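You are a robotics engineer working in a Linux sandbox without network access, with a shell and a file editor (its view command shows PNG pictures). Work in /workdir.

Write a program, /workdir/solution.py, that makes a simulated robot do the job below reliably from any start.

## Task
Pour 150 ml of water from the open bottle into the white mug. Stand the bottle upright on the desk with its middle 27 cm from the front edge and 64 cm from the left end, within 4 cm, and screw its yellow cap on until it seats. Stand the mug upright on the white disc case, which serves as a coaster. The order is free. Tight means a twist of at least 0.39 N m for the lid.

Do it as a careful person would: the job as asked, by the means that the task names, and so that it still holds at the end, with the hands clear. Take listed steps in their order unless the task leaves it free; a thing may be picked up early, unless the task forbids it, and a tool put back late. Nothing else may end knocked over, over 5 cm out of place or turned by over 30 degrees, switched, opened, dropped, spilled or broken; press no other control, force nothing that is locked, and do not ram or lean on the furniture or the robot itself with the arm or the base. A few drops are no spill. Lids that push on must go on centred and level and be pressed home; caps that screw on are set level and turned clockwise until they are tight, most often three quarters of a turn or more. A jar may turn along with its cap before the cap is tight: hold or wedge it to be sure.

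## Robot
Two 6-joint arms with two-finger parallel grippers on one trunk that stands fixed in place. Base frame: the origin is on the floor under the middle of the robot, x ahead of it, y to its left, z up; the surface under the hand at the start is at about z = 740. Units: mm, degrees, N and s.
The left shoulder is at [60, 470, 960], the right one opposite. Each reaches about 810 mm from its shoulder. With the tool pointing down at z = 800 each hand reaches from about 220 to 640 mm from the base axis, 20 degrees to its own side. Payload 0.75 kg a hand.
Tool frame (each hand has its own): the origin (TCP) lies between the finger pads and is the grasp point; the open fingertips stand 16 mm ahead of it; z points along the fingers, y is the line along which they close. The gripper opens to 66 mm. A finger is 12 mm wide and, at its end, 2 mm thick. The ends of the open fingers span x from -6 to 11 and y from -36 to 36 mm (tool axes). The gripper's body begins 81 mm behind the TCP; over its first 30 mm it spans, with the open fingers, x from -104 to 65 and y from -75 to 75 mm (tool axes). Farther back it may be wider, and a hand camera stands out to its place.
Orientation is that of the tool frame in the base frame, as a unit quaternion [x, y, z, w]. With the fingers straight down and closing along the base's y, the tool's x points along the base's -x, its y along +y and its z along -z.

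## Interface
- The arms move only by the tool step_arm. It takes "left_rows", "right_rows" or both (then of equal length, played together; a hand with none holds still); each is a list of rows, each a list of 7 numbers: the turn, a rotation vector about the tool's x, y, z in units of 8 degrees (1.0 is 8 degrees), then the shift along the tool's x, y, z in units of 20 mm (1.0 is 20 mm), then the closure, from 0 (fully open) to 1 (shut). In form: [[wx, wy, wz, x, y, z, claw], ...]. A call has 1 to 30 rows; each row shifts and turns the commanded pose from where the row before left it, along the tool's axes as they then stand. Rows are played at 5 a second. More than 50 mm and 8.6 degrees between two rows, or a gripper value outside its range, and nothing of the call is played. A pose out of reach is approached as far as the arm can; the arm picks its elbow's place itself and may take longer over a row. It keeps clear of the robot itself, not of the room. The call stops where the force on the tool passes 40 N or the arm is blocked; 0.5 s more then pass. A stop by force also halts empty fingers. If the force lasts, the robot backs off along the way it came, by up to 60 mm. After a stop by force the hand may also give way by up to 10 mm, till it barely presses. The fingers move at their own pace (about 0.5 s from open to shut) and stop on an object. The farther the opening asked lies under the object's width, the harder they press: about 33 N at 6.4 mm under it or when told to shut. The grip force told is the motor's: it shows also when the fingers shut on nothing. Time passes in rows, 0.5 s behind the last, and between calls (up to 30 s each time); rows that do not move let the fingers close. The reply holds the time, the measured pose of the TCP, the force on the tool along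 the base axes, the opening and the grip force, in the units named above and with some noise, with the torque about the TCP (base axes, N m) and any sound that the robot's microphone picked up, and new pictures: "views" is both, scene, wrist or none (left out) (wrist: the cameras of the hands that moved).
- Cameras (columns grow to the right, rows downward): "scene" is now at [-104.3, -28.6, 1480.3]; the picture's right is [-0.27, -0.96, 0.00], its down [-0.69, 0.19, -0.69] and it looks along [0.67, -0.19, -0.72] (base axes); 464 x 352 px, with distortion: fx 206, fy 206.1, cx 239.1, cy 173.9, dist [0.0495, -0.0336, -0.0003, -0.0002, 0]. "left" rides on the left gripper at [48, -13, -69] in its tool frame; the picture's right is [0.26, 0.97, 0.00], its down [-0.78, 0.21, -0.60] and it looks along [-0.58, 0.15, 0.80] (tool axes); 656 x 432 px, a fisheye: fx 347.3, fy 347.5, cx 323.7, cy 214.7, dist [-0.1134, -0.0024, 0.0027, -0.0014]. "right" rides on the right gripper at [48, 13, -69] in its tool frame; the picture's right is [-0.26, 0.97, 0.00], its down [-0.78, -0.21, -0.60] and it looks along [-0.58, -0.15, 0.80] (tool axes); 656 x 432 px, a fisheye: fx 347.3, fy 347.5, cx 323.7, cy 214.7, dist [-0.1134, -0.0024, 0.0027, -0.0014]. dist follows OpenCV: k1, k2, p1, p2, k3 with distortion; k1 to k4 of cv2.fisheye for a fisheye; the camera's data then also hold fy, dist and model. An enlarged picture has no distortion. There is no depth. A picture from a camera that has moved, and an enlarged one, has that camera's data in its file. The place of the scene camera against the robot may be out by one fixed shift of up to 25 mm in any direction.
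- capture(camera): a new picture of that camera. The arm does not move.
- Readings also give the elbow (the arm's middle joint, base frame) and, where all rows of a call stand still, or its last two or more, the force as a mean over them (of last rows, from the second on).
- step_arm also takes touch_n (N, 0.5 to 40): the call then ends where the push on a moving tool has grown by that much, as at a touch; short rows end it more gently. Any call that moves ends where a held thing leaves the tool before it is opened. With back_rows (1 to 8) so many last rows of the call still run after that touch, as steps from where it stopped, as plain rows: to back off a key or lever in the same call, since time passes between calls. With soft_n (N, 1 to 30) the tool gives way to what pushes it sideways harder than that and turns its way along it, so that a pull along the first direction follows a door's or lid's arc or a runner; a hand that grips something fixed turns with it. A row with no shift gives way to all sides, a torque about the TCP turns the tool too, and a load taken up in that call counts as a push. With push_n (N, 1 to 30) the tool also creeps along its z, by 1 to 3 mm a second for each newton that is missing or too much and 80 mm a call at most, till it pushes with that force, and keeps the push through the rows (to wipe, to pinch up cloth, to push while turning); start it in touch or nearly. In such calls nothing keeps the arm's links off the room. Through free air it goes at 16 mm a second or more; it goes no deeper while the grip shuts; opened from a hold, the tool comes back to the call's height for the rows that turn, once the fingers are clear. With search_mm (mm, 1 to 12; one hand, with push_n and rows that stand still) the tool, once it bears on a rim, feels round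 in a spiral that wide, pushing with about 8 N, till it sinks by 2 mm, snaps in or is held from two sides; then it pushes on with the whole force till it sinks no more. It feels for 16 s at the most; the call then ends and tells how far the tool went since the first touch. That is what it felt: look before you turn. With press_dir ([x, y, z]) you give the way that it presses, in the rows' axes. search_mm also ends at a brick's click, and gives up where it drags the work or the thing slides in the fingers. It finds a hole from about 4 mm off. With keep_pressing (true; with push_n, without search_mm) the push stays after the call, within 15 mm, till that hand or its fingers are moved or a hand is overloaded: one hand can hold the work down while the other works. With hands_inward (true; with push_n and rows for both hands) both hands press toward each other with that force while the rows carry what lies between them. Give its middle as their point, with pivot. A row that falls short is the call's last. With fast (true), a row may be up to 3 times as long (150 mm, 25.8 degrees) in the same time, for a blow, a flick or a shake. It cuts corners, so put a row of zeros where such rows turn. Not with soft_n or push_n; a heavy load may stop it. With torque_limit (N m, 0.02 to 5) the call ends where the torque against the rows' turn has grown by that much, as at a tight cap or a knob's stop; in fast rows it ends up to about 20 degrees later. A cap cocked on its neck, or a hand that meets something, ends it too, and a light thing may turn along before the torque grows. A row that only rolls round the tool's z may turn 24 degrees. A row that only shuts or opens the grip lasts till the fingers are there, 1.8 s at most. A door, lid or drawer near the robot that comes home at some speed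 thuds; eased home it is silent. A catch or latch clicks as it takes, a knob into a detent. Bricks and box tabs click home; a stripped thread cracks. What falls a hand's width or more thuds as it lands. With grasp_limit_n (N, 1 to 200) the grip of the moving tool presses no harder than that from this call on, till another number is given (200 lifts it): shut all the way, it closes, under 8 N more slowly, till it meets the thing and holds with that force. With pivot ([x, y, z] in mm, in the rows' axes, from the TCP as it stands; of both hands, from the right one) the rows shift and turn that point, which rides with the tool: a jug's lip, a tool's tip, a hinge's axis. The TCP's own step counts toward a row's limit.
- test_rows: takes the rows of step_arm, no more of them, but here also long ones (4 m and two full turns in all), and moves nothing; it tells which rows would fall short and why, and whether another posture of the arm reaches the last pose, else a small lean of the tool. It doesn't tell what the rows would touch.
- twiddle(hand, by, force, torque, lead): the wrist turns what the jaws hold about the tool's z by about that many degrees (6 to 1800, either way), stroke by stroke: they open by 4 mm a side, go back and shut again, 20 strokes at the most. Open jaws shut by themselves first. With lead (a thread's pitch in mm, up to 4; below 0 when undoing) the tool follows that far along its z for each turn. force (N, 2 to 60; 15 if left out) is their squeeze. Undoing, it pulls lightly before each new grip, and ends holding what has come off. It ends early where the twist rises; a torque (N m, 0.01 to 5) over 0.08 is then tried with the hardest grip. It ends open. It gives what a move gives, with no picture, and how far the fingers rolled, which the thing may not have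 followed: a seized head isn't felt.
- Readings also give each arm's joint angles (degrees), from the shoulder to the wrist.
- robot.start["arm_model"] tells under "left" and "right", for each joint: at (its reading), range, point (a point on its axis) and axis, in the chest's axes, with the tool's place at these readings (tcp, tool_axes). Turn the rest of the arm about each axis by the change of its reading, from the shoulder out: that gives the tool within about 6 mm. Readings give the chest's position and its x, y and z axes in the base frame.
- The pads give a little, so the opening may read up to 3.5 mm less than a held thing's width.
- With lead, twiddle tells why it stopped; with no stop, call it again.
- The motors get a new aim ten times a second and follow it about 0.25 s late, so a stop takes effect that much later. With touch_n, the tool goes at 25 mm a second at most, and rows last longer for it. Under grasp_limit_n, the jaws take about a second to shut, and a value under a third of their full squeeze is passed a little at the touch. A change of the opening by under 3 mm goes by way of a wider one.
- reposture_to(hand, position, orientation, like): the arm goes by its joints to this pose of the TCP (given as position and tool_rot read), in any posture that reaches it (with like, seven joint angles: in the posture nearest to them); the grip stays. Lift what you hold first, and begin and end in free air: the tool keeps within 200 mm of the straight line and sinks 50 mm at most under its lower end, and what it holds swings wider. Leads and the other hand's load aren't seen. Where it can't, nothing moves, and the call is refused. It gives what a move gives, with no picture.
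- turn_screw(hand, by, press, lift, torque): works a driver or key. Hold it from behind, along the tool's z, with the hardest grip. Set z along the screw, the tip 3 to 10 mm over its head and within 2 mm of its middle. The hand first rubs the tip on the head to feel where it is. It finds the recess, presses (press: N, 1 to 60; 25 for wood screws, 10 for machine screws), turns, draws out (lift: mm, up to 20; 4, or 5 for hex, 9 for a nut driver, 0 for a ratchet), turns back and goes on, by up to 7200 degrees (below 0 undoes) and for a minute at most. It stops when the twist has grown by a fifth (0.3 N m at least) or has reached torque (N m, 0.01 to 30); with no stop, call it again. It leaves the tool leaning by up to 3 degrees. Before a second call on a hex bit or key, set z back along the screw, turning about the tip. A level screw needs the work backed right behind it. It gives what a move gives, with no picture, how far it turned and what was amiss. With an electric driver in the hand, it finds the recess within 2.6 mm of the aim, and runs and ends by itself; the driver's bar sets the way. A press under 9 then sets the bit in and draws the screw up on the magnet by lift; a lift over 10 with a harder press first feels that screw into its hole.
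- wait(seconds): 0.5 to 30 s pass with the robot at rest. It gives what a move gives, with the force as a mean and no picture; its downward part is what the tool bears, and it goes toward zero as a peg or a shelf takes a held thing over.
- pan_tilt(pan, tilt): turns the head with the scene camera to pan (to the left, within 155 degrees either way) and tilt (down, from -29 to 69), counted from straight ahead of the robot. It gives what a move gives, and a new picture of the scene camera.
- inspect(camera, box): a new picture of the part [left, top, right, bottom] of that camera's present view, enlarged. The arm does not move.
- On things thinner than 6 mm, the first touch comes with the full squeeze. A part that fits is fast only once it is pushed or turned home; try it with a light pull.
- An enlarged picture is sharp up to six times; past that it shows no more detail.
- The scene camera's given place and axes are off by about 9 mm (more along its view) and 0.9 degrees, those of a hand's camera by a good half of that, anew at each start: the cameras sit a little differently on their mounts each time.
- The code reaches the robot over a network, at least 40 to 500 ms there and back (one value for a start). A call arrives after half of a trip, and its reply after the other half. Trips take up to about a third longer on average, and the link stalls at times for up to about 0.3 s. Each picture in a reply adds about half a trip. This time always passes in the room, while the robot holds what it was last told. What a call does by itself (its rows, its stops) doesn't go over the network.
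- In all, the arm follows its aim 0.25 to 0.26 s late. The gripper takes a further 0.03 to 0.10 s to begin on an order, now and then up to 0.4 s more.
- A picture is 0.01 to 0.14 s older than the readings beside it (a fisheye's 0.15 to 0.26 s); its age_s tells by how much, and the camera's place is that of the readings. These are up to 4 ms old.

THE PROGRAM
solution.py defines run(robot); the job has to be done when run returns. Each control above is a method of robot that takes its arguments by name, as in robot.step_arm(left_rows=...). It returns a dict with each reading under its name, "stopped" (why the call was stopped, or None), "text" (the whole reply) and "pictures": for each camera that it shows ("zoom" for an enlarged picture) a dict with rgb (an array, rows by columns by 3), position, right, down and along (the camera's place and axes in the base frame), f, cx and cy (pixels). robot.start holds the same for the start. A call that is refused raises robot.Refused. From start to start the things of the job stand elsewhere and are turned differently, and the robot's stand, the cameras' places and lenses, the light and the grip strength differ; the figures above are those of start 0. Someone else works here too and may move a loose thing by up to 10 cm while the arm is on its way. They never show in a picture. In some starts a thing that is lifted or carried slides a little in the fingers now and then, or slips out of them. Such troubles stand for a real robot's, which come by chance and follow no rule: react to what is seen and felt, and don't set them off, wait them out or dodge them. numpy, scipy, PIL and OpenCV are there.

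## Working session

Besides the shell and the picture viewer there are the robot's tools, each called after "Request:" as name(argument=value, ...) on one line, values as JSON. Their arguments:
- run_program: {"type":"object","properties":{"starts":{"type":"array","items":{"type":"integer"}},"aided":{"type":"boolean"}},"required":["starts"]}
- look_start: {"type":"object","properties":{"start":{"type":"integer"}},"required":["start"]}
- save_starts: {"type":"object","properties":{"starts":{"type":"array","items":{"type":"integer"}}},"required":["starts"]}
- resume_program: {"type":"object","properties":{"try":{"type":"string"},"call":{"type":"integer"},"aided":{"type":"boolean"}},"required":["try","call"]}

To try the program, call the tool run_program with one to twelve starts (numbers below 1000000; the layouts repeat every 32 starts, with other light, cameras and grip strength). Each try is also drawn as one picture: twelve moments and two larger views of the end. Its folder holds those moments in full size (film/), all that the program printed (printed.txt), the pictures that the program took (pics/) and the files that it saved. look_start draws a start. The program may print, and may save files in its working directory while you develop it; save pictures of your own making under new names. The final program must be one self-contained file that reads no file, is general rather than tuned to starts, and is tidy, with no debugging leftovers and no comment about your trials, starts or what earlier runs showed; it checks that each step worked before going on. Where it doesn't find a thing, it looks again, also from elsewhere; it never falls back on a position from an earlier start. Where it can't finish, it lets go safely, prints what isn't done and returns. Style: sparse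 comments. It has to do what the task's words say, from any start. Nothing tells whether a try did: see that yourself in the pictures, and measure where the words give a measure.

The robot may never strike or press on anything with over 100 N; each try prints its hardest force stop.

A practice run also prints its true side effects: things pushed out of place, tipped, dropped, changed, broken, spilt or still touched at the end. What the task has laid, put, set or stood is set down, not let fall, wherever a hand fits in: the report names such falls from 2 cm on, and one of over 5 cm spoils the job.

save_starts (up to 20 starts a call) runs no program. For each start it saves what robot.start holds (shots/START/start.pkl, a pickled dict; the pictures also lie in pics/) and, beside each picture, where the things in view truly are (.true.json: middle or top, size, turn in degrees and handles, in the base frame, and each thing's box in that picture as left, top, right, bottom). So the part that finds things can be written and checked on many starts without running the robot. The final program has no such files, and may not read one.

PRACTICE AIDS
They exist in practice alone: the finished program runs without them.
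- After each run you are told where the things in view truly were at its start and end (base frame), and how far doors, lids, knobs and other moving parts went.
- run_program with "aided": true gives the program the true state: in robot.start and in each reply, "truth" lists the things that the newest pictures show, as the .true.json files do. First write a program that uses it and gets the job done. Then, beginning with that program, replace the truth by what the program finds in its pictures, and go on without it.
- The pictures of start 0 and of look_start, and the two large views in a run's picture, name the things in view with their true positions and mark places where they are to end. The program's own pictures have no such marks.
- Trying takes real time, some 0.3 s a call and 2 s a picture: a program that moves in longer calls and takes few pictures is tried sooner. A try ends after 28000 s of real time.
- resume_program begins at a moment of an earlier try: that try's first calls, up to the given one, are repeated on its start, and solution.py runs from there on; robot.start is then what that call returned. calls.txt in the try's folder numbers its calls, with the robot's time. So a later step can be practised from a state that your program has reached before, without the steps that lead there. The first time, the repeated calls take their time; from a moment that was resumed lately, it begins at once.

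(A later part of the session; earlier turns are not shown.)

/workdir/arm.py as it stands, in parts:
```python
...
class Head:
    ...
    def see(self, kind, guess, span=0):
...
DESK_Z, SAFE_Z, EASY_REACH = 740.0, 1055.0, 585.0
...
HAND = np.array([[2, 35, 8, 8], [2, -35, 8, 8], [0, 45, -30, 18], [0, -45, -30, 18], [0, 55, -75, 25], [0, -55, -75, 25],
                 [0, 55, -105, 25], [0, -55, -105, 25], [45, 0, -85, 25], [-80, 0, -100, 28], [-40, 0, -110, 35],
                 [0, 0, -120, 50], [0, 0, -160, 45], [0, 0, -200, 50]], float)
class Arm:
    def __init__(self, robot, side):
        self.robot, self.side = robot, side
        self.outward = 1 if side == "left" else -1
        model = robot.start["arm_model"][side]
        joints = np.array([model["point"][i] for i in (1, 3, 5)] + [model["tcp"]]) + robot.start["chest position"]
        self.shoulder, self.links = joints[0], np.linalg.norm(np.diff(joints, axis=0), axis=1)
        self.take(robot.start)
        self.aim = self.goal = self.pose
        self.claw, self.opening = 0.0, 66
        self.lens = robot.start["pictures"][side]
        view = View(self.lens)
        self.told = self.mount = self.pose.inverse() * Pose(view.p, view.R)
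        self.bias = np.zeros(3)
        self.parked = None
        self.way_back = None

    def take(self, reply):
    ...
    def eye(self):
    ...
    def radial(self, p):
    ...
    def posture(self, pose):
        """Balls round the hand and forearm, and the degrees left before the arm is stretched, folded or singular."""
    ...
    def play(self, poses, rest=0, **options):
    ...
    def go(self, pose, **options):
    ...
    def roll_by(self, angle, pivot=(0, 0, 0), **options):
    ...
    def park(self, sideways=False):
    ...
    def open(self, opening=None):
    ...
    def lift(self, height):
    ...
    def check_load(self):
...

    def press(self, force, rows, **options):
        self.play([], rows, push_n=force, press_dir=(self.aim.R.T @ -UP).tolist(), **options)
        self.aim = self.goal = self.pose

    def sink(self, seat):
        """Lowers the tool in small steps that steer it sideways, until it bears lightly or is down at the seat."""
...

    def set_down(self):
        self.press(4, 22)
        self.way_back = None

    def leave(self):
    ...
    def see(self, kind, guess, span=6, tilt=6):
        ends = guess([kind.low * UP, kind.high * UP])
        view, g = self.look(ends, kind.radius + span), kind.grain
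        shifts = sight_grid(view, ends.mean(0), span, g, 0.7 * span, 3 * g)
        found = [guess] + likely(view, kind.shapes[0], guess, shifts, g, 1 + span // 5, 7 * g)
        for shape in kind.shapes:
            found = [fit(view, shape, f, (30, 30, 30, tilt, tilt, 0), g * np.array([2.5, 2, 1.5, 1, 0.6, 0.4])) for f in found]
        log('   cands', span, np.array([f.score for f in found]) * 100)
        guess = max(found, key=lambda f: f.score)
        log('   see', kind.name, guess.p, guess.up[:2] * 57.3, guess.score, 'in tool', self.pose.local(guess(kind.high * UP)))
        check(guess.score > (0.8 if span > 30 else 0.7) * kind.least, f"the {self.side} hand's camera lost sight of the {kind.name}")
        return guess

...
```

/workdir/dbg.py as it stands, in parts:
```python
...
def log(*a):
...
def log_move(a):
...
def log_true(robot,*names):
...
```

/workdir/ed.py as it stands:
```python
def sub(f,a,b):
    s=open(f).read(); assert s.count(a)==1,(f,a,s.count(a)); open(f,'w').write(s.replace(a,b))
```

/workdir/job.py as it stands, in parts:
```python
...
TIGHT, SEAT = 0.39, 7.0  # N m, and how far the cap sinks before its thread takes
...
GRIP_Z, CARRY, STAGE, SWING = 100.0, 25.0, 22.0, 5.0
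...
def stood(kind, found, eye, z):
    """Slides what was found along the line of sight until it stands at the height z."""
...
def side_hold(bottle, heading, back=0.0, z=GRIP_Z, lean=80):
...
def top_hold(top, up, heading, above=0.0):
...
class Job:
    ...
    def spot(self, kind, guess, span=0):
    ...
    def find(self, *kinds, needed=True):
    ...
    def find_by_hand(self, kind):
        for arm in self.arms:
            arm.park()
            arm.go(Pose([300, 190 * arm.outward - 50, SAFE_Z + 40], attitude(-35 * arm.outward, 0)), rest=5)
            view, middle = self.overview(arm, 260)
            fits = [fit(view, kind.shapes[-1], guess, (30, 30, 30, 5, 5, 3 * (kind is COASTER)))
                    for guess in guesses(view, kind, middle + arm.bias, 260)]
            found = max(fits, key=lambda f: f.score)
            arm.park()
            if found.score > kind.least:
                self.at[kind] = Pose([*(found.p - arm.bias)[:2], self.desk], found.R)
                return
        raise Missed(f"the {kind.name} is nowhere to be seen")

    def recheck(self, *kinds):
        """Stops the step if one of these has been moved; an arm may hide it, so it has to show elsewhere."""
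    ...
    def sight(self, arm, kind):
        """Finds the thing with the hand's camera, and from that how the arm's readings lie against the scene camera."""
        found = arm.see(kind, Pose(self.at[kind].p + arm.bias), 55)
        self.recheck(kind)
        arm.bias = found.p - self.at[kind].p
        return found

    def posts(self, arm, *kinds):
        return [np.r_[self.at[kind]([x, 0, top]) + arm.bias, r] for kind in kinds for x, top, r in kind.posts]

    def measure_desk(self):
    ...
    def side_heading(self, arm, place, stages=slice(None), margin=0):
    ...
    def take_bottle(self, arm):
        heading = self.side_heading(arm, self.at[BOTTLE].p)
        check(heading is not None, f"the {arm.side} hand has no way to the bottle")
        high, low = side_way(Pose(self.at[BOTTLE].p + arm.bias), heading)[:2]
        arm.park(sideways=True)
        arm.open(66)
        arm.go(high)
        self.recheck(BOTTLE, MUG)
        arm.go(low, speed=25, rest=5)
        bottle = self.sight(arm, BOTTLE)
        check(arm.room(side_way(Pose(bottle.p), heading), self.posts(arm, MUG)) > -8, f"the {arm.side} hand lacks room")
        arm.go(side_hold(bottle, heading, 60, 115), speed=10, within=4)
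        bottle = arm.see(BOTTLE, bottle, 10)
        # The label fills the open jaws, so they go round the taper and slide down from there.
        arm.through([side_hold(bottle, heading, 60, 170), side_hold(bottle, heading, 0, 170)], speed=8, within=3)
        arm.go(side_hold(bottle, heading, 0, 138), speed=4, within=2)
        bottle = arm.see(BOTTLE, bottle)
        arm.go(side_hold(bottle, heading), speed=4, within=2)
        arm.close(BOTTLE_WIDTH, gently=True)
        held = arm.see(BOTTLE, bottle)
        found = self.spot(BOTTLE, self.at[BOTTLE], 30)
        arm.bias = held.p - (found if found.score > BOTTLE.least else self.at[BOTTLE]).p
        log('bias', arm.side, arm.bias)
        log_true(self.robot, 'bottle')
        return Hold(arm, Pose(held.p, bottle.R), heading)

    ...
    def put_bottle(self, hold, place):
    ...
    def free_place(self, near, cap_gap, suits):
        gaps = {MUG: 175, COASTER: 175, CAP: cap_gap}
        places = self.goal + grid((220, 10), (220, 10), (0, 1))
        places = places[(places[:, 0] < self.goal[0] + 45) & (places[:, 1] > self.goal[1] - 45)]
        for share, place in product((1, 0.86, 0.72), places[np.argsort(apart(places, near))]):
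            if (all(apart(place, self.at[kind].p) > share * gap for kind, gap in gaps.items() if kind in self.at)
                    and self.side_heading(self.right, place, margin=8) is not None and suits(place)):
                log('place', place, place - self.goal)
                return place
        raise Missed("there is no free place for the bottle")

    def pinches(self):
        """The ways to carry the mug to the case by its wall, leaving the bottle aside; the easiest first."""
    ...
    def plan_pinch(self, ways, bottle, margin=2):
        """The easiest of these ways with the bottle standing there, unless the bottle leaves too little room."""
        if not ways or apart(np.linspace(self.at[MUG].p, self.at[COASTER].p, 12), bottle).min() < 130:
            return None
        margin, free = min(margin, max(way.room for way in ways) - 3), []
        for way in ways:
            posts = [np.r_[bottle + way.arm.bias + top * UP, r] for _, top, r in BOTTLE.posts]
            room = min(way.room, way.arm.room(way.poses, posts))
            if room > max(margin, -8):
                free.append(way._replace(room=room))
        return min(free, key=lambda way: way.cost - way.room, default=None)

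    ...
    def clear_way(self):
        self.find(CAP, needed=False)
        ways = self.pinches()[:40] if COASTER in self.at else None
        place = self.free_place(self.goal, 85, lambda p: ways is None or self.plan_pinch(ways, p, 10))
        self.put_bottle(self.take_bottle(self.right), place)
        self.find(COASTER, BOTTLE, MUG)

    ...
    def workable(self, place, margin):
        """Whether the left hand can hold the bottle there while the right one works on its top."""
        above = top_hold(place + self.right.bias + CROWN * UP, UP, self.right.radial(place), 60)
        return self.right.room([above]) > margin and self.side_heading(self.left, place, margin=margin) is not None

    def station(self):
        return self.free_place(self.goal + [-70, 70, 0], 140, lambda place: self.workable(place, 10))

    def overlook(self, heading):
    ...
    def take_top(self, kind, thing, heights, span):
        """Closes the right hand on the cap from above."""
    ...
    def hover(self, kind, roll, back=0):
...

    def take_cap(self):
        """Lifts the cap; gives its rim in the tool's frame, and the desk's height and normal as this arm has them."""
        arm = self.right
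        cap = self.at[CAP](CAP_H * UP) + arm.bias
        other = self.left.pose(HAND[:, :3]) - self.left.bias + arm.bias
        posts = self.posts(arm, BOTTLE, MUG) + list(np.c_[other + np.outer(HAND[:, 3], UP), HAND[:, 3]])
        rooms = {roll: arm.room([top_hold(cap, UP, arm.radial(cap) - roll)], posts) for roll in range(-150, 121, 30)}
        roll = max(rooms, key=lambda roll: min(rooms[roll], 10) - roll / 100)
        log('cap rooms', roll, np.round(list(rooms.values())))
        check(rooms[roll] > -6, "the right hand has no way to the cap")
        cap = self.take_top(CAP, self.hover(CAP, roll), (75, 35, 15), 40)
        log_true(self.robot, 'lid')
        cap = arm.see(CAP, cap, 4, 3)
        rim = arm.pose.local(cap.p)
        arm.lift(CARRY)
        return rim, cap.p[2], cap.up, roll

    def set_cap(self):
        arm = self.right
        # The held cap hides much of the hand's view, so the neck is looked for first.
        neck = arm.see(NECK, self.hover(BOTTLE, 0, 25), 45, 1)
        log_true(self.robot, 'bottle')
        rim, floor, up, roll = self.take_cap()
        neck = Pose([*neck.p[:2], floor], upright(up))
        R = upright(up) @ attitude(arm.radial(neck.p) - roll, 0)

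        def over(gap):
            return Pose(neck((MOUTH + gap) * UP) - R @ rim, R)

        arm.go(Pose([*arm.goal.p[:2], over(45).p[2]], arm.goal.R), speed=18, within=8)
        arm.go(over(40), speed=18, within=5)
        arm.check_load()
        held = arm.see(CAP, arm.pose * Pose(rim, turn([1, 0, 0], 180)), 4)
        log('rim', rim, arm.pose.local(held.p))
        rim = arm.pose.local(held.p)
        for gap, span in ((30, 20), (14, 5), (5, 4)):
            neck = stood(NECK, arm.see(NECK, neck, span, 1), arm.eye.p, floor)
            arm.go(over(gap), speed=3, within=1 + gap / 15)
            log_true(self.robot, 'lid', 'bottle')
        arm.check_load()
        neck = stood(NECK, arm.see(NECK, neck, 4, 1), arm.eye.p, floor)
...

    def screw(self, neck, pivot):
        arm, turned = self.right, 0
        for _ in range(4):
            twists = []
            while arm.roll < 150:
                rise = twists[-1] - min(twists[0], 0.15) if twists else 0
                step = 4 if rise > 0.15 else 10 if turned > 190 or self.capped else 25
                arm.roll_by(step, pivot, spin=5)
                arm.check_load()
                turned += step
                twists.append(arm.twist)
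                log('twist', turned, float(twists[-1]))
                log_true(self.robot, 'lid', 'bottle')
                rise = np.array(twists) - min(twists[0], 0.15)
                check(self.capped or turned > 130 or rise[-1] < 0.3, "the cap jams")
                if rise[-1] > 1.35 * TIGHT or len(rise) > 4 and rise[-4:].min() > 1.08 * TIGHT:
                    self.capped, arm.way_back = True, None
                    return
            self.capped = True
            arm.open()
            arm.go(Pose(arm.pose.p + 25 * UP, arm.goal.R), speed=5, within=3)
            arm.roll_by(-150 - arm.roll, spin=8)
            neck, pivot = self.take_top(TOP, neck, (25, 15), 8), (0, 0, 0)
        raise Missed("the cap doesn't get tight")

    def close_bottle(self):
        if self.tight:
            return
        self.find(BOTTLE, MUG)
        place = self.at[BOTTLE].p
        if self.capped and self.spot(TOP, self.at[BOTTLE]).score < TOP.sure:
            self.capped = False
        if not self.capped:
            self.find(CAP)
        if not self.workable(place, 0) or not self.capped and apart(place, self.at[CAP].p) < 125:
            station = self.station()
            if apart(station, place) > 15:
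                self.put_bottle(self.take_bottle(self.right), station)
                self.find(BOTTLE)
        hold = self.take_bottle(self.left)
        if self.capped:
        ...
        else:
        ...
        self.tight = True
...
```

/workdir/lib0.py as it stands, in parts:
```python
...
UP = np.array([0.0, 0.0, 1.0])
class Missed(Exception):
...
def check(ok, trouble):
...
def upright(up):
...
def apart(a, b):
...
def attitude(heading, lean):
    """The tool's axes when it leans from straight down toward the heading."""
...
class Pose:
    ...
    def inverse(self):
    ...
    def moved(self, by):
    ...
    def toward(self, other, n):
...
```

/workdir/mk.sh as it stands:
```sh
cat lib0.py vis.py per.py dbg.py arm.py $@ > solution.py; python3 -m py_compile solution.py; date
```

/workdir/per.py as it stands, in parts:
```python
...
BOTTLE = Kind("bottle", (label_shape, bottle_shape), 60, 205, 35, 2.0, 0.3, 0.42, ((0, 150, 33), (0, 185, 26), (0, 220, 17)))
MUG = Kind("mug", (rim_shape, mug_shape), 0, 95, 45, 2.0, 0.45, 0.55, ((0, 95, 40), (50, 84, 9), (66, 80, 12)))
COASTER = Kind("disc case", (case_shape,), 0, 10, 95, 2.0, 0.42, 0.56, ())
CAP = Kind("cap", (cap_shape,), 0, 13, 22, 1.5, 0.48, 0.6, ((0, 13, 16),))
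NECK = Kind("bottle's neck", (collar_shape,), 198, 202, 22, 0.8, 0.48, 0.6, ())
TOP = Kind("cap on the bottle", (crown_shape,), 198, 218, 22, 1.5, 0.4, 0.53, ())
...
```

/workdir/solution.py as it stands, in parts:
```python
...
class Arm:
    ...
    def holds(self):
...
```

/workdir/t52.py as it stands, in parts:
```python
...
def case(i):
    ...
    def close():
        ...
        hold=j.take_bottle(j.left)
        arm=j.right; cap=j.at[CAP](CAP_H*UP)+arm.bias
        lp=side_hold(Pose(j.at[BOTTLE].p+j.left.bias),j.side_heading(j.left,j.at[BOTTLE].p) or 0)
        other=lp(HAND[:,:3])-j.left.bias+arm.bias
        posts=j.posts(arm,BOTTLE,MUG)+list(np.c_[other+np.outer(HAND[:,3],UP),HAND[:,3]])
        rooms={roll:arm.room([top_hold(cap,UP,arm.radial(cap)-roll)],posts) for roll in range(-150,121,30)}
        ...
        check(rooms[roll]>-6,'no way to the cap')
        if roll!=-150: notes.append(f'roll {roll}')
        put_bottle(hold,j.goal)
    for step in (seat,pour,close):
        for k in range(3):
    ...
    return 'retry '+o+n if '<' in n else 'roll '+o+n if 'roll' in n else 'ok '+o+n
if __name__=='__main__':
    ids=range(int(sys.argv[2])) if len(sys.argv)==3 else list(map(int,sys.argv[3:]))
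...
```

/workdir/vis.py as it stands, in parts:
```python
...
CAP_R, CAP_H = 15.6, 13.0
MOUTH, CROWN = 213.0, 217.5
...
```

```bash
cd /workdir && mkdir -p old/v040 && cp lib0.py vis.py per.py arm.py job.py old/v040/ && cat > p18.py <<'EOF'
from ed import sub
# ---- arm
sub('arm.py', "        self.bias = np.zeros(3)\n", "        self.bias, self.sighted = np.zeros(3), False\n")
sub('arm.py', """        guess = max(found, key=lambda f: f.score)
        log('   see',""", """        log('   dz', max(found, key=lambda f: f.score).p[2] - guess.p[2])
        guess = max([f for f in found if abs(f.p[2] - guess.p[2]) < 32], key=lambda f: f.score, default=Pose(guess.p))
        log('   see',""")
sub('arm.py', """    def press(self, force, rows, **options):
        self.play([], rows, push_n=force, press_dir=(self.aim.R.T @ -UP).tolist(), **options)
        self.aim = self.goal = self.pose

""", "")
sub('arm.py', """    def set_down(self):
        self.press(4, 22)
        self.way_back = None
""", """    def feel(self):
        \"\"\"Rubs what is held round on the rim that it bears on, until it drops in.\"\"\"
        self.take(self.robot.step_arm(**{self.side + "_rows": [[0] * 6 + [self.claw]] * 5}, push_n=8, search_mm=4))
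        log_move(self)
        self.aim = self.goal = self.pose

    def set_down(self):
        self.play([], 22, push_n=4, press_dir=(self.aim.R.T @ -UP).tolist())
        self.aim = self.goal = self.pose
        self.way_back = None
""")
# ---- job
sub('job.py', """            arm.park()
            if found.score > kind.least:
                self.at[kind] = Pose(""", """            arm.park()
            if found.score > kind.sure:
                self.at[kind] = Pose(""")
sub('job.py', """        found = arm.see(kind, Pose(self.at[kind].p + arm.bias), 55)
        self.recheck(kind)
        arm.bias = found.p - self.at[kind].p
        return found

    def posts(self, arm, *kinds):
        return [np.r_[self.at[kind]([x, 0, top]) + arm.bias, r] for kind in kinds for x, top, r in kind.posts]
""", """        found = arm.see(kind, Pose(self.at[kind].p + [*arm.bias[:2], DESK_Z - self.desk]), 55)
        self.recheck(kind)
        self.take_bias(arm, found.p - self.at[kind].p)
        return found

    def take_bias(self, arm, bias):
        for each in self.arms:
            if each is arm or not each.sighted:
                each.bias = bias
        arm.sighted = True

    def posts(self, arm, kind, place=None):
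        pose = self.at[kind] if place is None else Pose(place)
        return [np.r_[pose([x, 0, top]) + arm.bias, r] for x, top, r in kind.posts]
""")
sub('job.py', "        arm.bias = held.p - (found if found.score > BOTTLE.least else self.at[BOTTLE]).p\n",
 "        self.take_bias(arm, held.p - (found if found.score > BOTTLE.least else self.at[BOTTLE]).p)\n")
sub('job.py', """        for share, place in product((1, 0.86, 0.72), places[np.argsort(apart(places, near))]):
            if (all(apart(place, self.at[kind].p) > share * gap for kind, gap in gaps.items() if kind in self.at)
                    and self.side_heading(self.right, place, margin=8) is not None and suits(place)):
""", """        demands = ((1, 10), (0.86, 10), (0.72, 10), (0.86, 4), (0.72, 0))
        for (share, margin), place in product(demands, places[np.argsort(apart(places, near))]):
            if (all(apart(place, self.at[kind].p) > share * gap for kind, gap in gaps.items() if kind in self.at)
                    and self.side_heading(self.right, place, margin=0.8 * margin) is not None and suits(place, margin)):
""")
sub('job.py', """            posts = [np.r_[bottle + way.arm.bias + top * UP, r] for _, top, r in BOTTLE.posts]
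            room = min(way.room, way.arm.room(way.poses, posts))
""", """            room = min(way.room, way.arm.room(way.poses, self.posts(way.arm, BOTTLE, bottle)))
""")
sub('job.py', """        ways = self.pinches()[:40] if COASTER in self.at else None
        place = self.free_place(self.goal, 85, lambda p: ways is None or self.plan_pinch(ways, p, 10))
        self.put_bottle(self.take_bottle(self.right), place)
""", """        hold = self.take_bottle(self.right)
        ways = self.pinches()[:40] if COASTER in self.at else None
        place = self.free_place(self.goal, 85, lambda p, margin: ways is None or self.plan_pinch(ways, p, margin))
        self.put_bottle(hold, place)
""")
sub('job.py', """        \"\"\"Whether the left hand can hold the bottle there while the right one works on its top.\"\"\"
        above = top_hold(place + self.right.bias + CROWN * UP, UP, self.right.radial(place), 60)
        return self.right.room([above]) > margin and self.side_heading(self.left, place, margin=margin) is not None

    def station(self):
        return self.free_place(self.goal + [-70, 70, 0], 140, lambda place: self.workable(place, 10))
""", """        \"\"\"Whether the left hand can hold the bottle there while the right one fetches the cap and works on the top.\"\"\"
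        above = top_hold(place + self.right.bias + CROWN * UP, UP, self.right.radial(place), 60)
        heading = self.side_heading(self.left, place, margin=margin)
        if heading is None or self.right.room([above]) < margin:
            return False
        return self.capped or self.cap_roll(place, side_hold(Pose(place + self.left.bias), heading), margin / 2 - 3) is not None

    def cap_roll(self, bottle, holder, margin):
        \"\"\"The roll at which the right hand gets at the cap, with the bottle there and the left hand in that pose.\"\"\"
        arm, cap = self.right, self.at[CAP](CAP_H * UP) + self.right.bias
        other = holder(HAND[:, :3]) - self.left.bias + arm.bias
        posts = [*self.posts(arm, BOTTLE, bottle), *self.posts(arm, MUG), *np.c_[other + np.outer(HAND[:, 3], UP), HAND[:, 3]]]
        rooms = {roll: arm.room([top_hold(cap, UP, arm.radial(cap) - roll)], posts) for roll in range(-150, 121, 30)}
        roll = max(rooms, key=lambda roll: min(rooms[roll], 10) - roll / 100)
        return roll if rooms[roll] > margin else None

    def station(self):
        return self.free_place(self.goal + [-70, 70, 0], 140, self.workable)
""")
s=open('job.py').read()
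a=s.index("    def take_cap(self):"); b=s.index("    def screw(self, neck, pivot):")
s=s[:a]+'''    def take_cap(self):
        """Raises the cap above the bottle's height; gives its pose in the tool's frame and where it lay."""
        arm, roll = self.right, self.cap_roll(self.at[BOTTLE].p, self.left.pose, -6)
        log('cap roll', roll)
        check(roll is not None, "the right hand has no way to the cap")
        cap = self.take_top(CAP, self.hover(CAP, roll), (75, 35, 15), 40)
        log_true(self.robot, 'lid')
        cap = arm.see(CAP, cap, 4, 3)
        held = arm.pose.inverse() * cap
        arm.lift(CARRY)
        arm.go(arm.goal.moved((MOUTH + 45 - CARRY) * UP), speed=18, within=8)
        arm.roll_by(-150 - roll, spin=8)
        return held, cap

    def set_cap(self):
        arm = self.right
        # The held cap hides much of the hand's view, so the neck is looked for first.
        neck = arm.see(NECK, self.hover(BOTTLE, 0, 25), 45, 1)
        log_true(self.robot, 'bottle')
        held, lay = self.take_cap()
        neck, way_back = Pose([*neck.p[:2], lay.p[2]], upright(lay.up)), arm.way_back
        R = neck.R @ attitude(arm.radial(neck.p) + 150, 0)

        def over(gap):
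            return Pose(neck((MOUTH + gap) * UP) - R @ held.p, R)

        def seated():
            arm.check_load()
            log('sunk', arm.pose.p - seat.p)
            log_true(self.robot, 'lid', 'bottle')
            return arm.pose.p[2] < seat.p[2] + 4.5 and apart(arm.pose.p, seat.p) < 7

        # One camera tells the place least well along the tool's x, so the tries differ that way.
        for nudge in (0.5, 2, -1, 0.5):
            arm.way_back = way_back
            arm.go(over(40), speed=18, within=5)
            arm.check_load()
            held = arm.pose.inverse() * arm.see(CAP, arm.pose * held, 4)
            log('held', held.p, held.up * 57.3)
            check(apart(held.up, 0) < 0.12, "the cap sits askew in the fingers")
            for gap, span in ((30, 20), (14, 5), (5, 4)):
                neck = stood(NECK, arm.see(NECK, neck, span, 1), arm.eye.p, lay.p[2])
                arm.go(over(gap), speed=3, within=1 + gap / 15)
                log_true(self.robot, 'lid', 'bottle')
            arm.check_load()
            neck = stood(NECK, arm.see(NECK, neck, 4, 1), arm.eye.p, lay.p[2])
            seat = over(-SEAT).moved(nudge * R[:, 0])
            arm.sink(seat)
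            if not seated():
                arm.feel()
                if seated():
                    arm.sink(Pose([*arm.pose.p[:2], seat.p[2]], R))
            if seated():
                return neck, held.p
            arm.go(arm.goal.moved(15 * UP), speed=3, within=3)
        raise Missed("the cap doesn't go onto the neck")

    def cap_holds(self):
        """Whether the cap stays on the bottle under a light pull."""
        arm, aim = self.right, self.right.aim
        heights = lambda: np.array([arm.reply[side + "_position"][2] for side in ("right", "left")])
        start = heights()
        for _ in range(10):
            arm.play([arm.aim.moved(3 * UP)], 2)
            cap, bottle = heights() - start
            log('pull', cap, bottle, arm.push)
            if cap > 7 or arm.push < -18:
                break
        log_true(self.robot, 'lid', 'bottle')
        arm.play(arm.aim.toward(aim, 6), 2)
        return cap - bottle < 4

'''+s[b:]
open('job.py','w').write(s)
sub('job.py', """            self.capped = True
            arm.open()
""", """            check(self.capped or self.cap_holds(), "the cap hasn't caught the thread")
            self.capped = True
            arm.open()
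""")
sub('job.py', """        if self.capped and self.spot(TOP, self.at[BOTTLE]).score < TOP.sure:
            self.capped = False
""", """        on_top = self.spot(TOP, self.at[BOTTLE]).score > TOP.sure
        self.capped = on_top and (self.capped or not self.find(CAP, needed=False))
""")
EOF
python3 p18.py && sh mk.sh job.py && grep -n "self.posts(" job.py; grep -n "press(" arm.py job.py; cat t48.py | head -30
```

```text
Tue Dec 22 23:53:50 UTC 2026
206:        bottle, posts = Pose(place + arm.bias), self.posts(arm, MUG)
221:        check(arm.room(side_way(Pose(bottle.p), heading), self.posts(arm, MUG)) > -8, f"the {arm.side} hand lacks room")
284:                    room = min(room, arm.room([pick], self.posts(arm, MUG)[1:]))
295:            room = min(way.room, way.arm.room(way.poses, self.posts(way.arm, BOTTLE, bottle)))
370:        posts = [*self.posts(arm, BOTTLE, bottle), *self.posts(arm, MUG), *np.c_[other + np.outer(HAND[:, 3], UP), HAND[:, 3]]]
import sys,re,numpy as np
N=lambda s:[float(x) for x in re.findall(r'-?\d+\.?\d*',s)]
for d in sys.argv[1:]:
    L=open(d+'/log.txt').read().split('\n'); o=[]; n=0
    for i,l in enumerate(L):
        if l.startswith('right #'): n+=1
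        if l.startswith('  view'): n=0
        if l.startswith('rim '): r=N(l); o.append('rim %.1f,%.1f,%.1f'%tuple(r[3:6]))
        if l.startswith('sunk'):
            t={('lid' if 'lid' in x else 'b'):N(x.split('[')[1]) for x in L[i+1:i+3] if 'TRUE' in x}
            e=np.array(t['lid'][:3])-t['b'][:3] if len(t)==2 else np.zeros(3)
            o.append('(n%d z%.1f true %.1f %.1f %.1f)'%(n,N(l)[2],*e)); n=0
    print(d[5:].replace('start',''),*o)
```

```bash
cd /workdir && python3 - <<'EOF'
s=open('t52.py').read()
a=s.index("        arm=j.right; cap="); b=s.index("        if roll!=-150")
s=s[:a]+"""        lp=side_hold(Pose(j.at[BOTTLE].p+j.left.bias),j.side_heading(j.left,j.at[BOTTLE].p) or 0)
        roll=j.cap_roll(j.at[BOTTLE].p,lp,-6); check(roll is not None,'no way to the cap')
"""+s[b:]
open('t52.py','w').write(s)
EOF
cp solution.py dev_build.py; nproc; time OMP_NUM_THREADS=1 python3 t52.py dev_build.py 224; grep -c . sweep.txt; grep ^retry sweep.txt | cut -c1-260
```

```text
2
Counter({'ok': 206, 'roll': 14, 'FAIL': 3, 'retry': 1})
FAIL 3 L3 None mug [462.  16.] bot [ 548. -182.] shift [ 6. -8.] right room 8 put [-70.  80.] <close: can't put> <close: can't put> <close: can't put>
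FAIL 197 L5 cap mug [373. 153.] bot [408.  -1.] shift [10. -1.] put [0. 0.] left room 20 <pour: there is no free place for the bottle> <pour: there is no free place for the bottle> <pour: there is no free place for the bottle>
FAIL 207 L15 cap mug [385.  96.] bot [ 448. -121.] shift [-13.  10.] left room 10 <pour: there is no free place for the bottle> <pour: there is no free place for the bottle> <pour: there is no free place for the bottle>
224
retry 41 L9 mug mug [358. 107.] bot [389. -94.] shift [  1. -16.] <seat: no way after sight> left room 13 put [-70.  70.] put [0. 0.]
real	7m20.423s
user	14m22.300s
sys	0m0.257s
```

```bash
cd /workdir && cat > t54.py <<'EOF'
import sys
s=open('t52.py').read().replace("    for step in (seat,pour,close):","""    seat(); arm=j.right; cap=j.at[CAP](CAP_H*UP)+arm.bias
    print(i,'cap',j.at[CAP].p-shift,'goal',j.goal-shift)
    for nm,ps in (('none',[]),('mug',j.posts(arm,MUG))):
        print(nm,np.round([arm.room([top_hold(cap,UP,arm.radial(cap)-roll)],ps) for roll in range(-150,151,30)]))
    b,e=arm.posture(top_hold(cap,UP,arm.radial(cap)+150)); print('ease',e,np.maximum(b[:,0]-170,b[:,2]-835)-b[:,3])
    return 'x'
    for step in (seat,pour,close):""").split("if __name__")[0]
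exec(s)
for i in (197,207): case(i)
EOF
python3 t54.py dev_build.py; grep ^roll sweep.txt | cut -c1-200
```

```text
197 cap [ 230.7 -188.1  740. ] goal [391.9 -68.2 740. ]
none [-10. -10. -10. -21. -27. -19. -12. -17. -10. -21. -27.]
mug [-10. -10. -10. -21. -27. -19. -12. -17. -10. -21. -27.]
ease 8.133672923409016 [ 71.   38.2  64.   21.7  61.6  10.   61.6  10.   75.6  -2.4   0.6  10.8  40.6  75.6 125.6 167.9 210.2 252.5]
207 cap [ 227.2 -242.5  740. ] goal [ 392.4 -127.9  740. ]
none [-14. -14. -14. -30. -34. -25. -21. -25. -16. -30. -34.]
mug [-14. -14. -14. -30. -34. -25. -21. -25. -16. -30. -34.]
ease 3.8798945194538774 [ 61.8  32.4  54.1  16.4  51.3   5.2  51.3   5.2  69.1  -6.   -3.    3.3  37.   72.  124.1 168.6 213.  257.5]
roll 194 L2 cap mug [384.  57.] bot [ 468. -143.] shift [15. 21.] left room 11 put [-70.  70.] roll 90 put [0. 0.]
roll 198 L6 cap mug [396. 117.] bot [394.  19.] shift [5. 2.] put [0. 0.] left room 15 put [-80.  60.] roll -60 put [0. 0.]
roll 201 L9 cap mug [411.  33.] bot [389. -94.] shift [24.  4.] put [0. 0.] right room 11 put [-70.  70.] roll 0 put [0. 0.]
roll 202 L10 cap mug [396. 165.] bot [404.  18.] shift [-16.  21.] put [0. 0.] left room 16 put [-80.  60.] roll -60 put [0. 0.]
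roll 206 L14 cap mug [416.  52.] bot [406. -84.] shift [-3. -6.] put [0. 0.] left room 17 put [-40. 120.] roll -60 put [0. 0.]
roll 208 L16 cap mug [366. 110.] bot [ 464. -158.] shift [-8. -8.] left room 18 put [-70.  70.] roll 30 put [0. 0.]
roll 210 L18 cap mug [412.  29.] bot [ 430. -170.] shift [-4.  9.] left room 11 put [-70.  70.] roll -60 put [0. 0.]
roll 211 L19 cap mug [393.  75.] bot [387. -59.] shift [  9. -24.] put [0. 0.] left room 11 put [-70.  70.] roll -90 put [0. 0.]
roll 213 L21 cap mug [387.  20.] bot [387. -80.] shift [  1. -25.] put [0. 0.] right room 17 put [-70.  90.] roll 30 put [0. 0.]
roll 216 L24 cap mug [425. 106.] bot [415. -47.] shift [  8. -21.] put [0. 0.] left room 14 put [-70.  70.] roll 0 put [0. 0.]
roll 217 L25 cap mug [378.  23.] bot [ 458. -183.] shift [22.  6.] right room 14 put [-70.  70.] roll -90 put [0. 0.]
roll 218 L26 cap mug [377.   3.] bot [ 451. -182.] shift [ 3. -2.] right room 16 put [-70.  70.] roll 0 put [0. 0.]
roll 221 L29 cap mug [383.  97.] bot [497. -93.] shift [14.  0.] left room 20 put [-80.  50.] roll -60 put [0. 0.]
roll 223 L31 cap mug [380.  17.] bot [404. -95.] shift [11.  7.] put [0. 0.] right room 16 put [-40. 120.] roll -60 put [0. 0.]
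```

```bash
cd /workdir && python3 - <<'EOF'
from ed import sub
sub('job.py',"""        rooms = {roll: arm.room([top_hold(cap, UP, arm.radial(cap) - roll)], posts) for roll in range(-150, 121, 30)}
        roll = max(rooms, key=lambda roll: min(rooms[roll], 10) - roll / 100)
        return roll if rooms[roll] > margin else None
""","""        holds = {roll: [top_hold(cap, UP, arm.radial(cap) - roll)] for roll in range(-150, 121, 30)}
        roll = max(holds, key=lambda roll: min(arm.room(holds[roll], posts), 10) - roll / 100)
        return roll if arm.room(holds[roll], posts) >= min(margin, arm.room(holds[roll])) else None
""")
EOF
sh mk.sh job.py; cp solution.py dev_build.py; OMP_NUM_THREADS=1 python3 t52.py dev_build.py 0 197 207 194 33 105
```

```text
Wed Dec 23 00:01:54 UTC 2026
Counter({'ok': 3, 'roll': 2})
ok 197 L5 cap mug [373. 153.] bot [408.  -1.] shift [10. -1.] put [0. 0.] left room 20 put [-80.  60.] put [0. 0.]
roll 207 L15 cap mug [385.  96.] bot [ 448. -121.] shift [-13.  10.] left room 10 put [-70.  70.] roll 90 put [0. 0.]
roll 194 L2 cap mug [384.  57.] bot [ 468. -143.] shift [15. 21.] left room 11 put [-70.  70.] roll 90 put [0. 0.]
ok 33 L1 mug mug [449. 101.] bot [455. -94.] shift [-22.  14.] put [10.  0.] right room 8 put [-70.  70.] put [0. 0.]
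ok 105 L9 None mug [411.  33.] bot [389. -94.] shift [28. -1.] put [0. 0.] right room 10 put [-70.  70.] put [0. 0.]
```

Request:
run_program(starts=[213,219,205,120,141], aided=true)

```text
start 213: the program ran to its end; ended at 573 s after 444 calls; force stops 0; side effects: none; picture: runs/046_start213/film.png
truly, at the start (base frame, mm): water bottle middle [387.0, -80.0, 846.0], turned -120.0 degrees; mug middle [368.0, 20.0, 787.0], turned 179.0 degrees; left desk end top [465.0, -155.0, 740.0], turned -90.0 degrees; sealed white disc case middle [540.0, -50.0, 745.0], turned -90.0 degrees; lid middle [310.0, -250.0, 746.0], turned -90.0 degrees; sponge middle [588.0, -260.0, 756.0]
truly, at the end (base frame, mm): water bottle middle [393.0, -173.0, 846.0], turned -125.0 degrees; mug middle [535.0, -58.0, 798.0], turned -141.0 degrees; left desk end top [465.0, -155.0, 740.0], turned -90.0 degrees; sealed white disc case middle [540.0, -50.0, 745.0], turned -90.0 degrees; lid middle [393.0, -173.0, 950.0], turned 52.0 degrees; microfibre cloth middle [601.0, 279.0, 743.0], its own corners [[424.0, 437.0, 743.0], [445.0, 114.0, 744.0], [767.0, 128.0, 743.0], [747.0, 450.0, 745.0]], 100% lying open; keyboard middle [465.0, -500.0, 753.0], turned -88.0 degrees; sponge middle [588.0, -260.0, 756.0]; black headphones middle [684.0, -400.0, 783.0], turned -90.0 degrees
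truly, parts that move: monitor turns from 0 (shut) to -8 (open) degrees: 0 at the start, 0 to 0 on the way, 0 at the end
Done, with about 148 ml in the mug.

start 219: the program ran to its end; ended at 868 s after 522 calls; force stops 0; side effects: none; picture: runs/046_start219/film.png
truly, at the start (base frame, mm): water bottle middle [461.0, -87.0, 846.0], turned -56.0 degrees; mug middle [475.0, 37.0, 787.0], turned -90.0 degrees; left desk end top [515.0, -155.0, 740.0], turned -90.0 degrees; sealed white disc case middle [590.0, -50.0, 745.0], turned -90.0 degrees; lid middle [360.0, -250.0, 746.0], turned -90.0 degrees; sponge middle [638.0, -260.0, 756.0]
truly, at the end (base frame, mm): water bottle middle [443.0, -179.0, 846.0], turned -85.0 degrees; mug middle [619.0, -71.0, 798.0], turned -42.0 degrees; left desk end top [515.0, -155.0, 740.0], turned -90.0 degrees; sealed white disc case middle [600.0, -59.0, 745.0], turned -94.0 degrees; lid middle [443.0, -179.0, 950.0], turned 32.0 degrees; microfibre cloth middle [651.0, 279.0, 743.0], its own corners [[474.0, 437.0, 743.0], [495.0, 114.0, 744.0], [817.0, 128.0, 743.0], [797.0, 450.0, 745.0]], 100% lying open; keyboard middle [515.0, -500.0, 753.0], turned -88.0 degrees
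seat_mug: the mug has slid in the fingers
seat_mug: the mug has slid in the fingers
Done, with about 145 ml in the mug.

start 205: the program ran to its end; ended at 673 s after 531 calls; force stops 0; side effects: mug tipped; picture: runs/046_start205/film.png
truly, at the start (base frame, mm): water bottle middle [420.0, -29.0, 846.0], turned 150.0 degrees; mug middle [404.0, 76.0, 787.0], turned -178.0 degrees; left desk end top [465.0, -105.0, 740.0], turned -90.0 degrees; sealed white disc case middle [540.0, 0.0, 745.0], turned -90.0 degrees; lid middle [310.0, -200.0, 746.0], turned -90.0 degrees
truly, at the end (base frame, mm): water bottle middle [489.0, -166.0, 846.0], turned 42.0 degrees; mug middle [537.0, -11.0, 795.0], turned -119.0 degrees; left desk end top [465.0, -105.0, 740.0], turned -90.0 degrees; sealed white disc case middle [542.0, 40.0, 745.0], turned -89.0 degrees; keyboard middle [465.0, -450.0, 753.0], turned -88.0 degrees; microfibre cloth middle [601.0, 329.0, 743.0], its own corners [[424.0, 487.0, 743.0], [445.0, 164.0, 744.0], [767.0, 178.0, 743.0], [747.0, 500.0, 745.0]], 100% lying open; lid middle [310.0, -200.0, 746.0], turned -90.0 degrees
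truly, parts that move: monitor turns from 0 (shut) to -8 (open) degrees: 0 at the start, 0 to 0 on the way, 0 at the end
seat_mug: the mug has slid in the fingers
seat_mug: the mug has slid in the fingers
pour: the bottle has slid in the fingers
pour: the mug has been moved
pour: the mug is nowhere to be seen
pour: the mug is nowhere to be seen
pour: the mug is nowhere to be seen
pour: the mug is nowhere to be seen
pour: the mug is nowhere to be seen
pour: the mug is nowhere to be seen
Not done: pouring the water; screwing the cap on; checking the mug; standing the bottle in its place

start 120: the program ran to its end; ended at 692 s after 426 calls; force stops 0; side effects: none; picture: runs/046_start120/film.png
truly, at the start (base frame, mm): water bottle middle [415.0, -47.0, 846.0], turned 134.0 degrees; mug middle [425.0, 87.0, 787.0], turned -90.0 degrees; left desk end top [465.0, -105.0, 740.0], turned -90.0 degrees; sealed white disc case middle [540.0, 0.0, 745.0], turned -90.0 degrees; lid middle [310.0, -200.0, 746.0], turned -90.0 degrees; sponge middle [588.0, -210.0, 756.0]
truly, at the end (base frame, mm): water bottle middle [394.0, -128.0, 846.0], turned 111.0 degrees; mug middle [560.0, -17.0, 798.0], turned -56.0 degrees; left desk end top [465.0, -105.0, 740.0], turned -90.0 degrees; sealed white disc case middle [539.0, -1.0, 745.0], turned -90.0 degrees; microfibre cloth middle [601.0, 329.0, 743.0], its own corners [[424.0, 487.0, 743.0], [445.0, 164.0, 744.0], [767.0, 178.0, 743.0], [747.0, 500.0, 745.0]], 100% lying open; keyboard middle [465.0, -450.0, 753.0], turned -88.0 degrees; lid middle [394.0, -128.0, 950.0], turned 83.0 degrees
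truly, parts that move: monitor turns from 0 (shut) to -8 (open) degrees: 0 at the start, 0 to 0 on the way, 0 at the end; first amplifier level knob turns from 0 (shut) to 270 (open) degrees: 25 at the start, 25 to 25 on the way, 25 at the end
Done, with about 148 ml in the mug.

start 141: the program ran to its end; ended at 645 s after 417 calls; force stops 0; side effects: none; picture: runs/046_start141/film.png
truly, at the start (base frame, mm): water bottle middle [420.0, -29.0, 846.0], turned 150.0 degrees; mug middle [404.0, 76.0, 787.0], turned -178.0 degrees; left desk end top [465.0, -105.0, 740.0], turned -90.0 degrees; sealed white disc case middle [540.0, 0.0, 745.0], turned -90.0 degrees; lid middle [310.0, -200.0, 746.0], turned -90.0 degrees; sponge middle [588.0, -210.0, 756.0]
truly, at the end (base frame, mm): water bottle middle [375.0, -124.0, 846.0], turned 135.0 degrees; mug middle [526.0, -12.0, 798.0], turned -114.0 degrees; left desk end top [465.0, -105.0, 740.0], turned -90.0 degrees; sealed white disc case middle [543.0, -2.0, 745.0], turned -90.0 degrees; microfibre cloth middle [601.0, 329.0, 743.0], its own corners [[424.0, 487.0, 743.0], [445.0, 164.0, 744.0], [767.0, 178.0, 743.0], [747.0, 500.0, 745.0]], 100% lying open; keyboard middle [465.0, -450.0, 753.0], turned -88.0 degrees; lid middle [375.0, -124.0, 950.0], turned 44.0 degrees
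truly, parts that move: monitor turns from 0 (shut) to -8 (open) degrees: 0 at the start, 0 to 0 on the way, 0 at the end
Done, with about 146 ml in the mug.
```

```bash
cd /workdir && python3 lg.py 046_start205 '===== seat_mug' 130 b | grep -v "cands\| dz"
```

```text
===== seat_mug
 spot disc case [306 -244 764] 0.13 v17
 spot disc case [665 45 759] 0.25 v18
 spot disc case [458 -154 766] 0.18 v19
 spot disc case [468 -146 763] 0.19 v20
 spot disc case [647 59 766] 0.15 v21
 spot bottle [407 -19.8 760] 0.44 v23
 spot mug [400 84.6 774] 0.81 v24
 spot cap [300 -191 750] 0.75 v26
 spot bottle [408 -18.9 760] 0.54 v27
 spot mug [400 84.4 775] 0.87 v28
 see bottle [434 -40.4 733] [-0.1 1.9] 0.8 in tool [-100 -36.3 83.4] v29
 spot bottle [405 -18.5 763] 0.59 v30
 see bottle [434 -39 734] [-0 1.9] 0.77 in tool [-102 0.1 43.6] v31
 see bottle [432 -38.7 736] [0.2 1.6] 0.57 in tool [-68 0.2 -13.8] v32
 see bottle [436 -33.6 736] [-0.6 0.8] 0.5 in tool [-103 -0.1 -16.9] v33
 spot bottle [408 -19.1 762] 0.41 v34
bias right [31.3 -14.7 -30.9]
 TRUE bottle [421, -29, 847] 150 0 [740, 953]
place [374 -104 766] [0 0 0]
 see bottle [437 -30.6 756] [-1.4 -0.7] 0.52 in tool [-102 -0.1 -20.2] v35
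slid 3.02 58.9
 see bottle [407 -121 764] [0.5 1.6] 0.49 in tool [-102 0.5 -20.2] v36
slid 2.84 58.8
 TRUE bottle [397, -114, 876] 133 1 [769, 983]
 TRUE bottle [390, -116, 846] 133 0 [740, 953]
 spot disc case [529 11.4 762] 0.78 v38
 spot bottle [376 -106 759] 0.48 v39
 spot mug [400 84.7 774] 0.82 v40
 spot bottle [374 -105 763] 0.62 v41
 spot mug [399 84.4 776] 0.84 v42
 see mug [428 82.3 737] [-1 -2] 0.61 in tool [-46 -12.5 126] v43
 spot mug [399 84.4 776] 0.84 v44
 spot disc case [529 11.4 762] 0.82 v45
pinch ('left', (13), (9), (-106), (-59), (1), (50))
 see mug [420 82.3 739] [-0.7 -2.3] 0.68 in tool [38.5 -38.6 31.8] v46
 TRUE mug [401, 78, 788] 180 2 [740, 837] 
 TRUE mug [403, 76, 808] -180 4 [757, 859] 
 TRUE mug [425, 52, 810] -165 10 [756, 865] 
 TRUE mug [451, 35, 816] -156 10 [761, 870] 
 TRUE mug [482, 8, 817] -139 12 [759, 875] 
MISSED the mug has slid in the fingers
 TRUE bottle [390, -116, 846] 133 0 [740, 953]
 TRUE mug [482, 8, 817] -139 12 [759, 875] 
 TRUE lid [310, -200, 746] -90 0 [740, 753]
===== seat_mug
 spot disc case [529 11 760] 0.74 v48
 spot bottle [376 -106 759] 0.49 v50
 spot mug [480 17.5 782] 0.78 v51
 spot bottle [374 -105 763] 0.62 v52
 spot mug [480 17.7 783] 0.77 v53
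 see mug [507 12.1 752] [-1 -1] 0.7 in tool [-53.5 -5.1 124] v54
 spot mug [481 17.6 782] 0.75 v55
 spot disc case [530 11.2 760] 0.76 v56
pinch ('left', (16), (8), (-66), (-59), (1), (50))
 see mug [498 6.9 752] [0 -0.7] 0.73 in tool [42.1 -41.2 30.5] v57
 TRUE mug [488, -5, 799] -128 2 [750, 849] 
 TRUE mug [495, -16, 818] -120 8 [763, 873] 
MISSED the mug has slid in the fingers
 TRUE bottle [390, -116, 846] 133 0 [740, 953]
 TRUE mug [495, -16, 818] -120 8 [763, 873] 
 TRUE lid [310, -200, 746] -90 0 [740, 753]
===== seat_mug
 spot disc case [526 10.3 760] 0.75 v59
 spot bottle [376 -106 760] 0.48 v61
 spot mug [493 2.7 781] 0.77 v62
 spot bottle [374 -105 763] 0.6 v63
 spot mug [492 2.5 783] 0.73 v64
 see mug [519 -5.5 755] [-1.5 -0.4] 0.62 in tool [-62.7 -4.7 112] v65
 spot mug [492 2.5 782] 0.74 v66
 spot disc case [526 10.5 760] 0.73 v67
pinch ('left', (13), (7), (-56), (-59), (1), (50))
 see mug [509 -10.1 753] [0.1 -0.4] 0.66 in tool [43.4 -40.9 29.5] v68
 TRUE mug [508, -25, 798] -108 0 [750, 846] 
 TRUE mug [509, -28, 812] -106 2 [763, 861] 
 TRUE mug [528, -17, 826] -110 3 [775, 876] 
 TRUE mug [528, -16, 819] -110 3 [769, 869] 
 TRUE mug [534, -18, 798] -105 0 [750, 845] 
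 TRUE sealed white disc case [533, 0, 745] [142, 125, 10] -88 0 [740, 750]
 spot mug [517 8 782] 0.79 v70
 spot disc case [524 11.8 759] 0.77 v71
===== pour
 spot bottle [376 -106 760] 0.48 v73
 spot mug [517 8 782] 0.8 v74
 spot cap [300 -191 750] 0.75 v76
place [304 -33.9 766] [-70 70 0]
 see mug [536 5 748] [0.6 -1.1] 0.65 in tool [19 -4 221] v77
 spot mug [516 8 783] 0.78 v78
 see mug [536 6.3 749] [0.6 -1.4] 0.66 in tool [19.5 -4 220] v79
 spot bottle [374 -105 763] 0.6 v80
 spot mug [516 8 783] 0.78 v81
 see bottle [408 -126 732] [-0.8 2] 0.87 in tool [-101 -3.4 81.9] v82
 spot bottle [373 -105 764] 0.59 v83
 see bottle [407 -125 733] [-0.8 1.9] 0.81 in tool [-101 2 43.1] v84
 see bottle [406 -124 736] [-0.7 1.6] 0.59 in tool [-69.7 0.6 -14] v85
```

View /workdir/runs/046_start205/film.png

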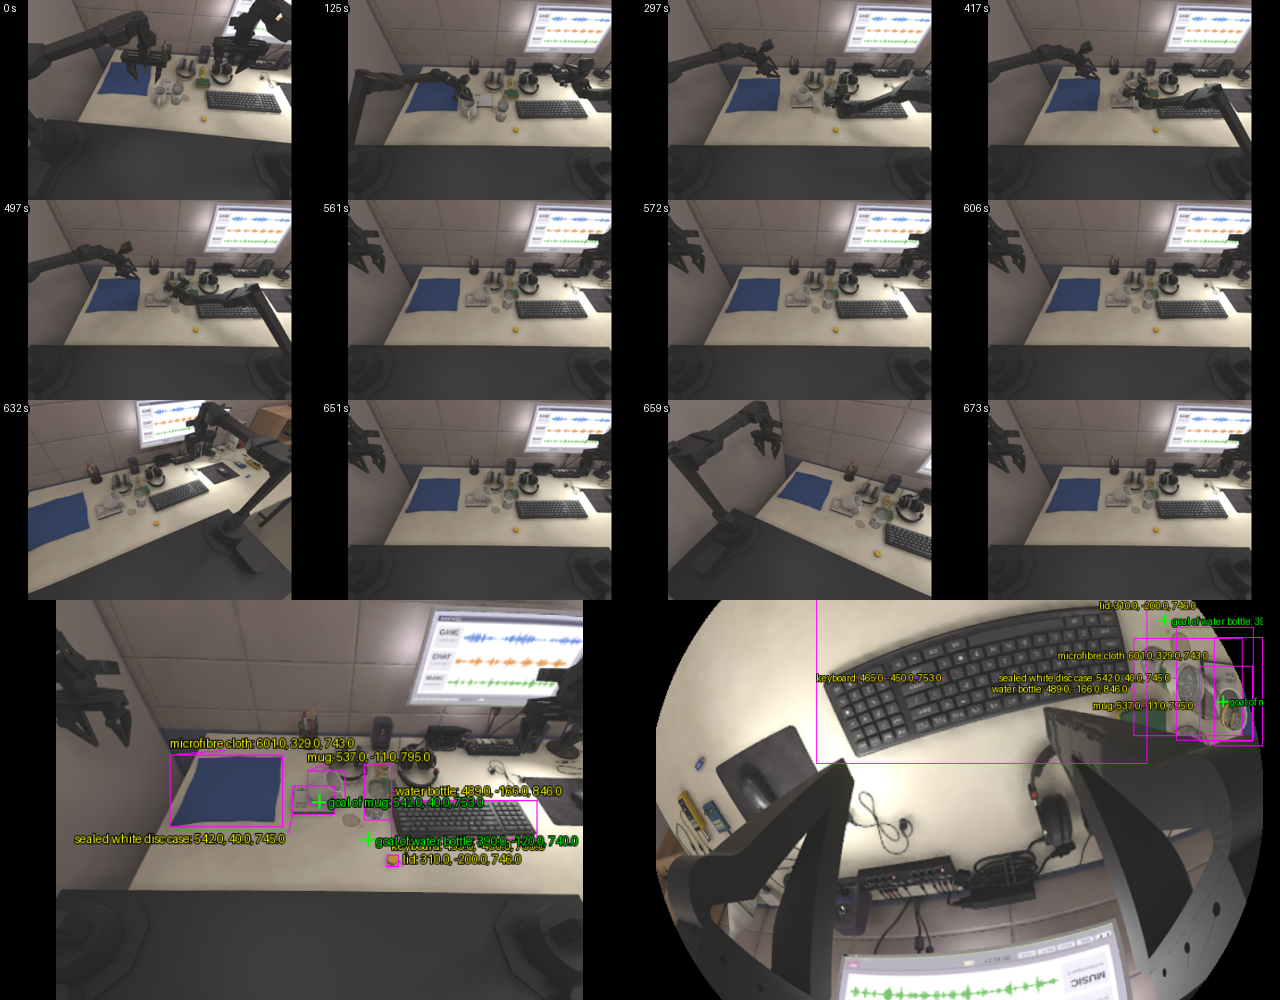

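```bash
cd /workdir && python3 lg.py 046_start205 '===== pour>>v85' 220 m | grep -v "cands\| dz\|^beside" | cut -c1-150 | head -150
```

```text
Traceback (most recent call last):
  File "/workdir/lg.py", line 5, in <module>
    for a in sys.argv[2].split('>>'): i0=next(i for i,l in enumerate(L) if a in l and i>i0)
                                         ~~~~^^^^^^^^^^^^^^^^^^^^^^^^^^^^^^^^^^^^^^^^^^^^^^
StopIteration
```

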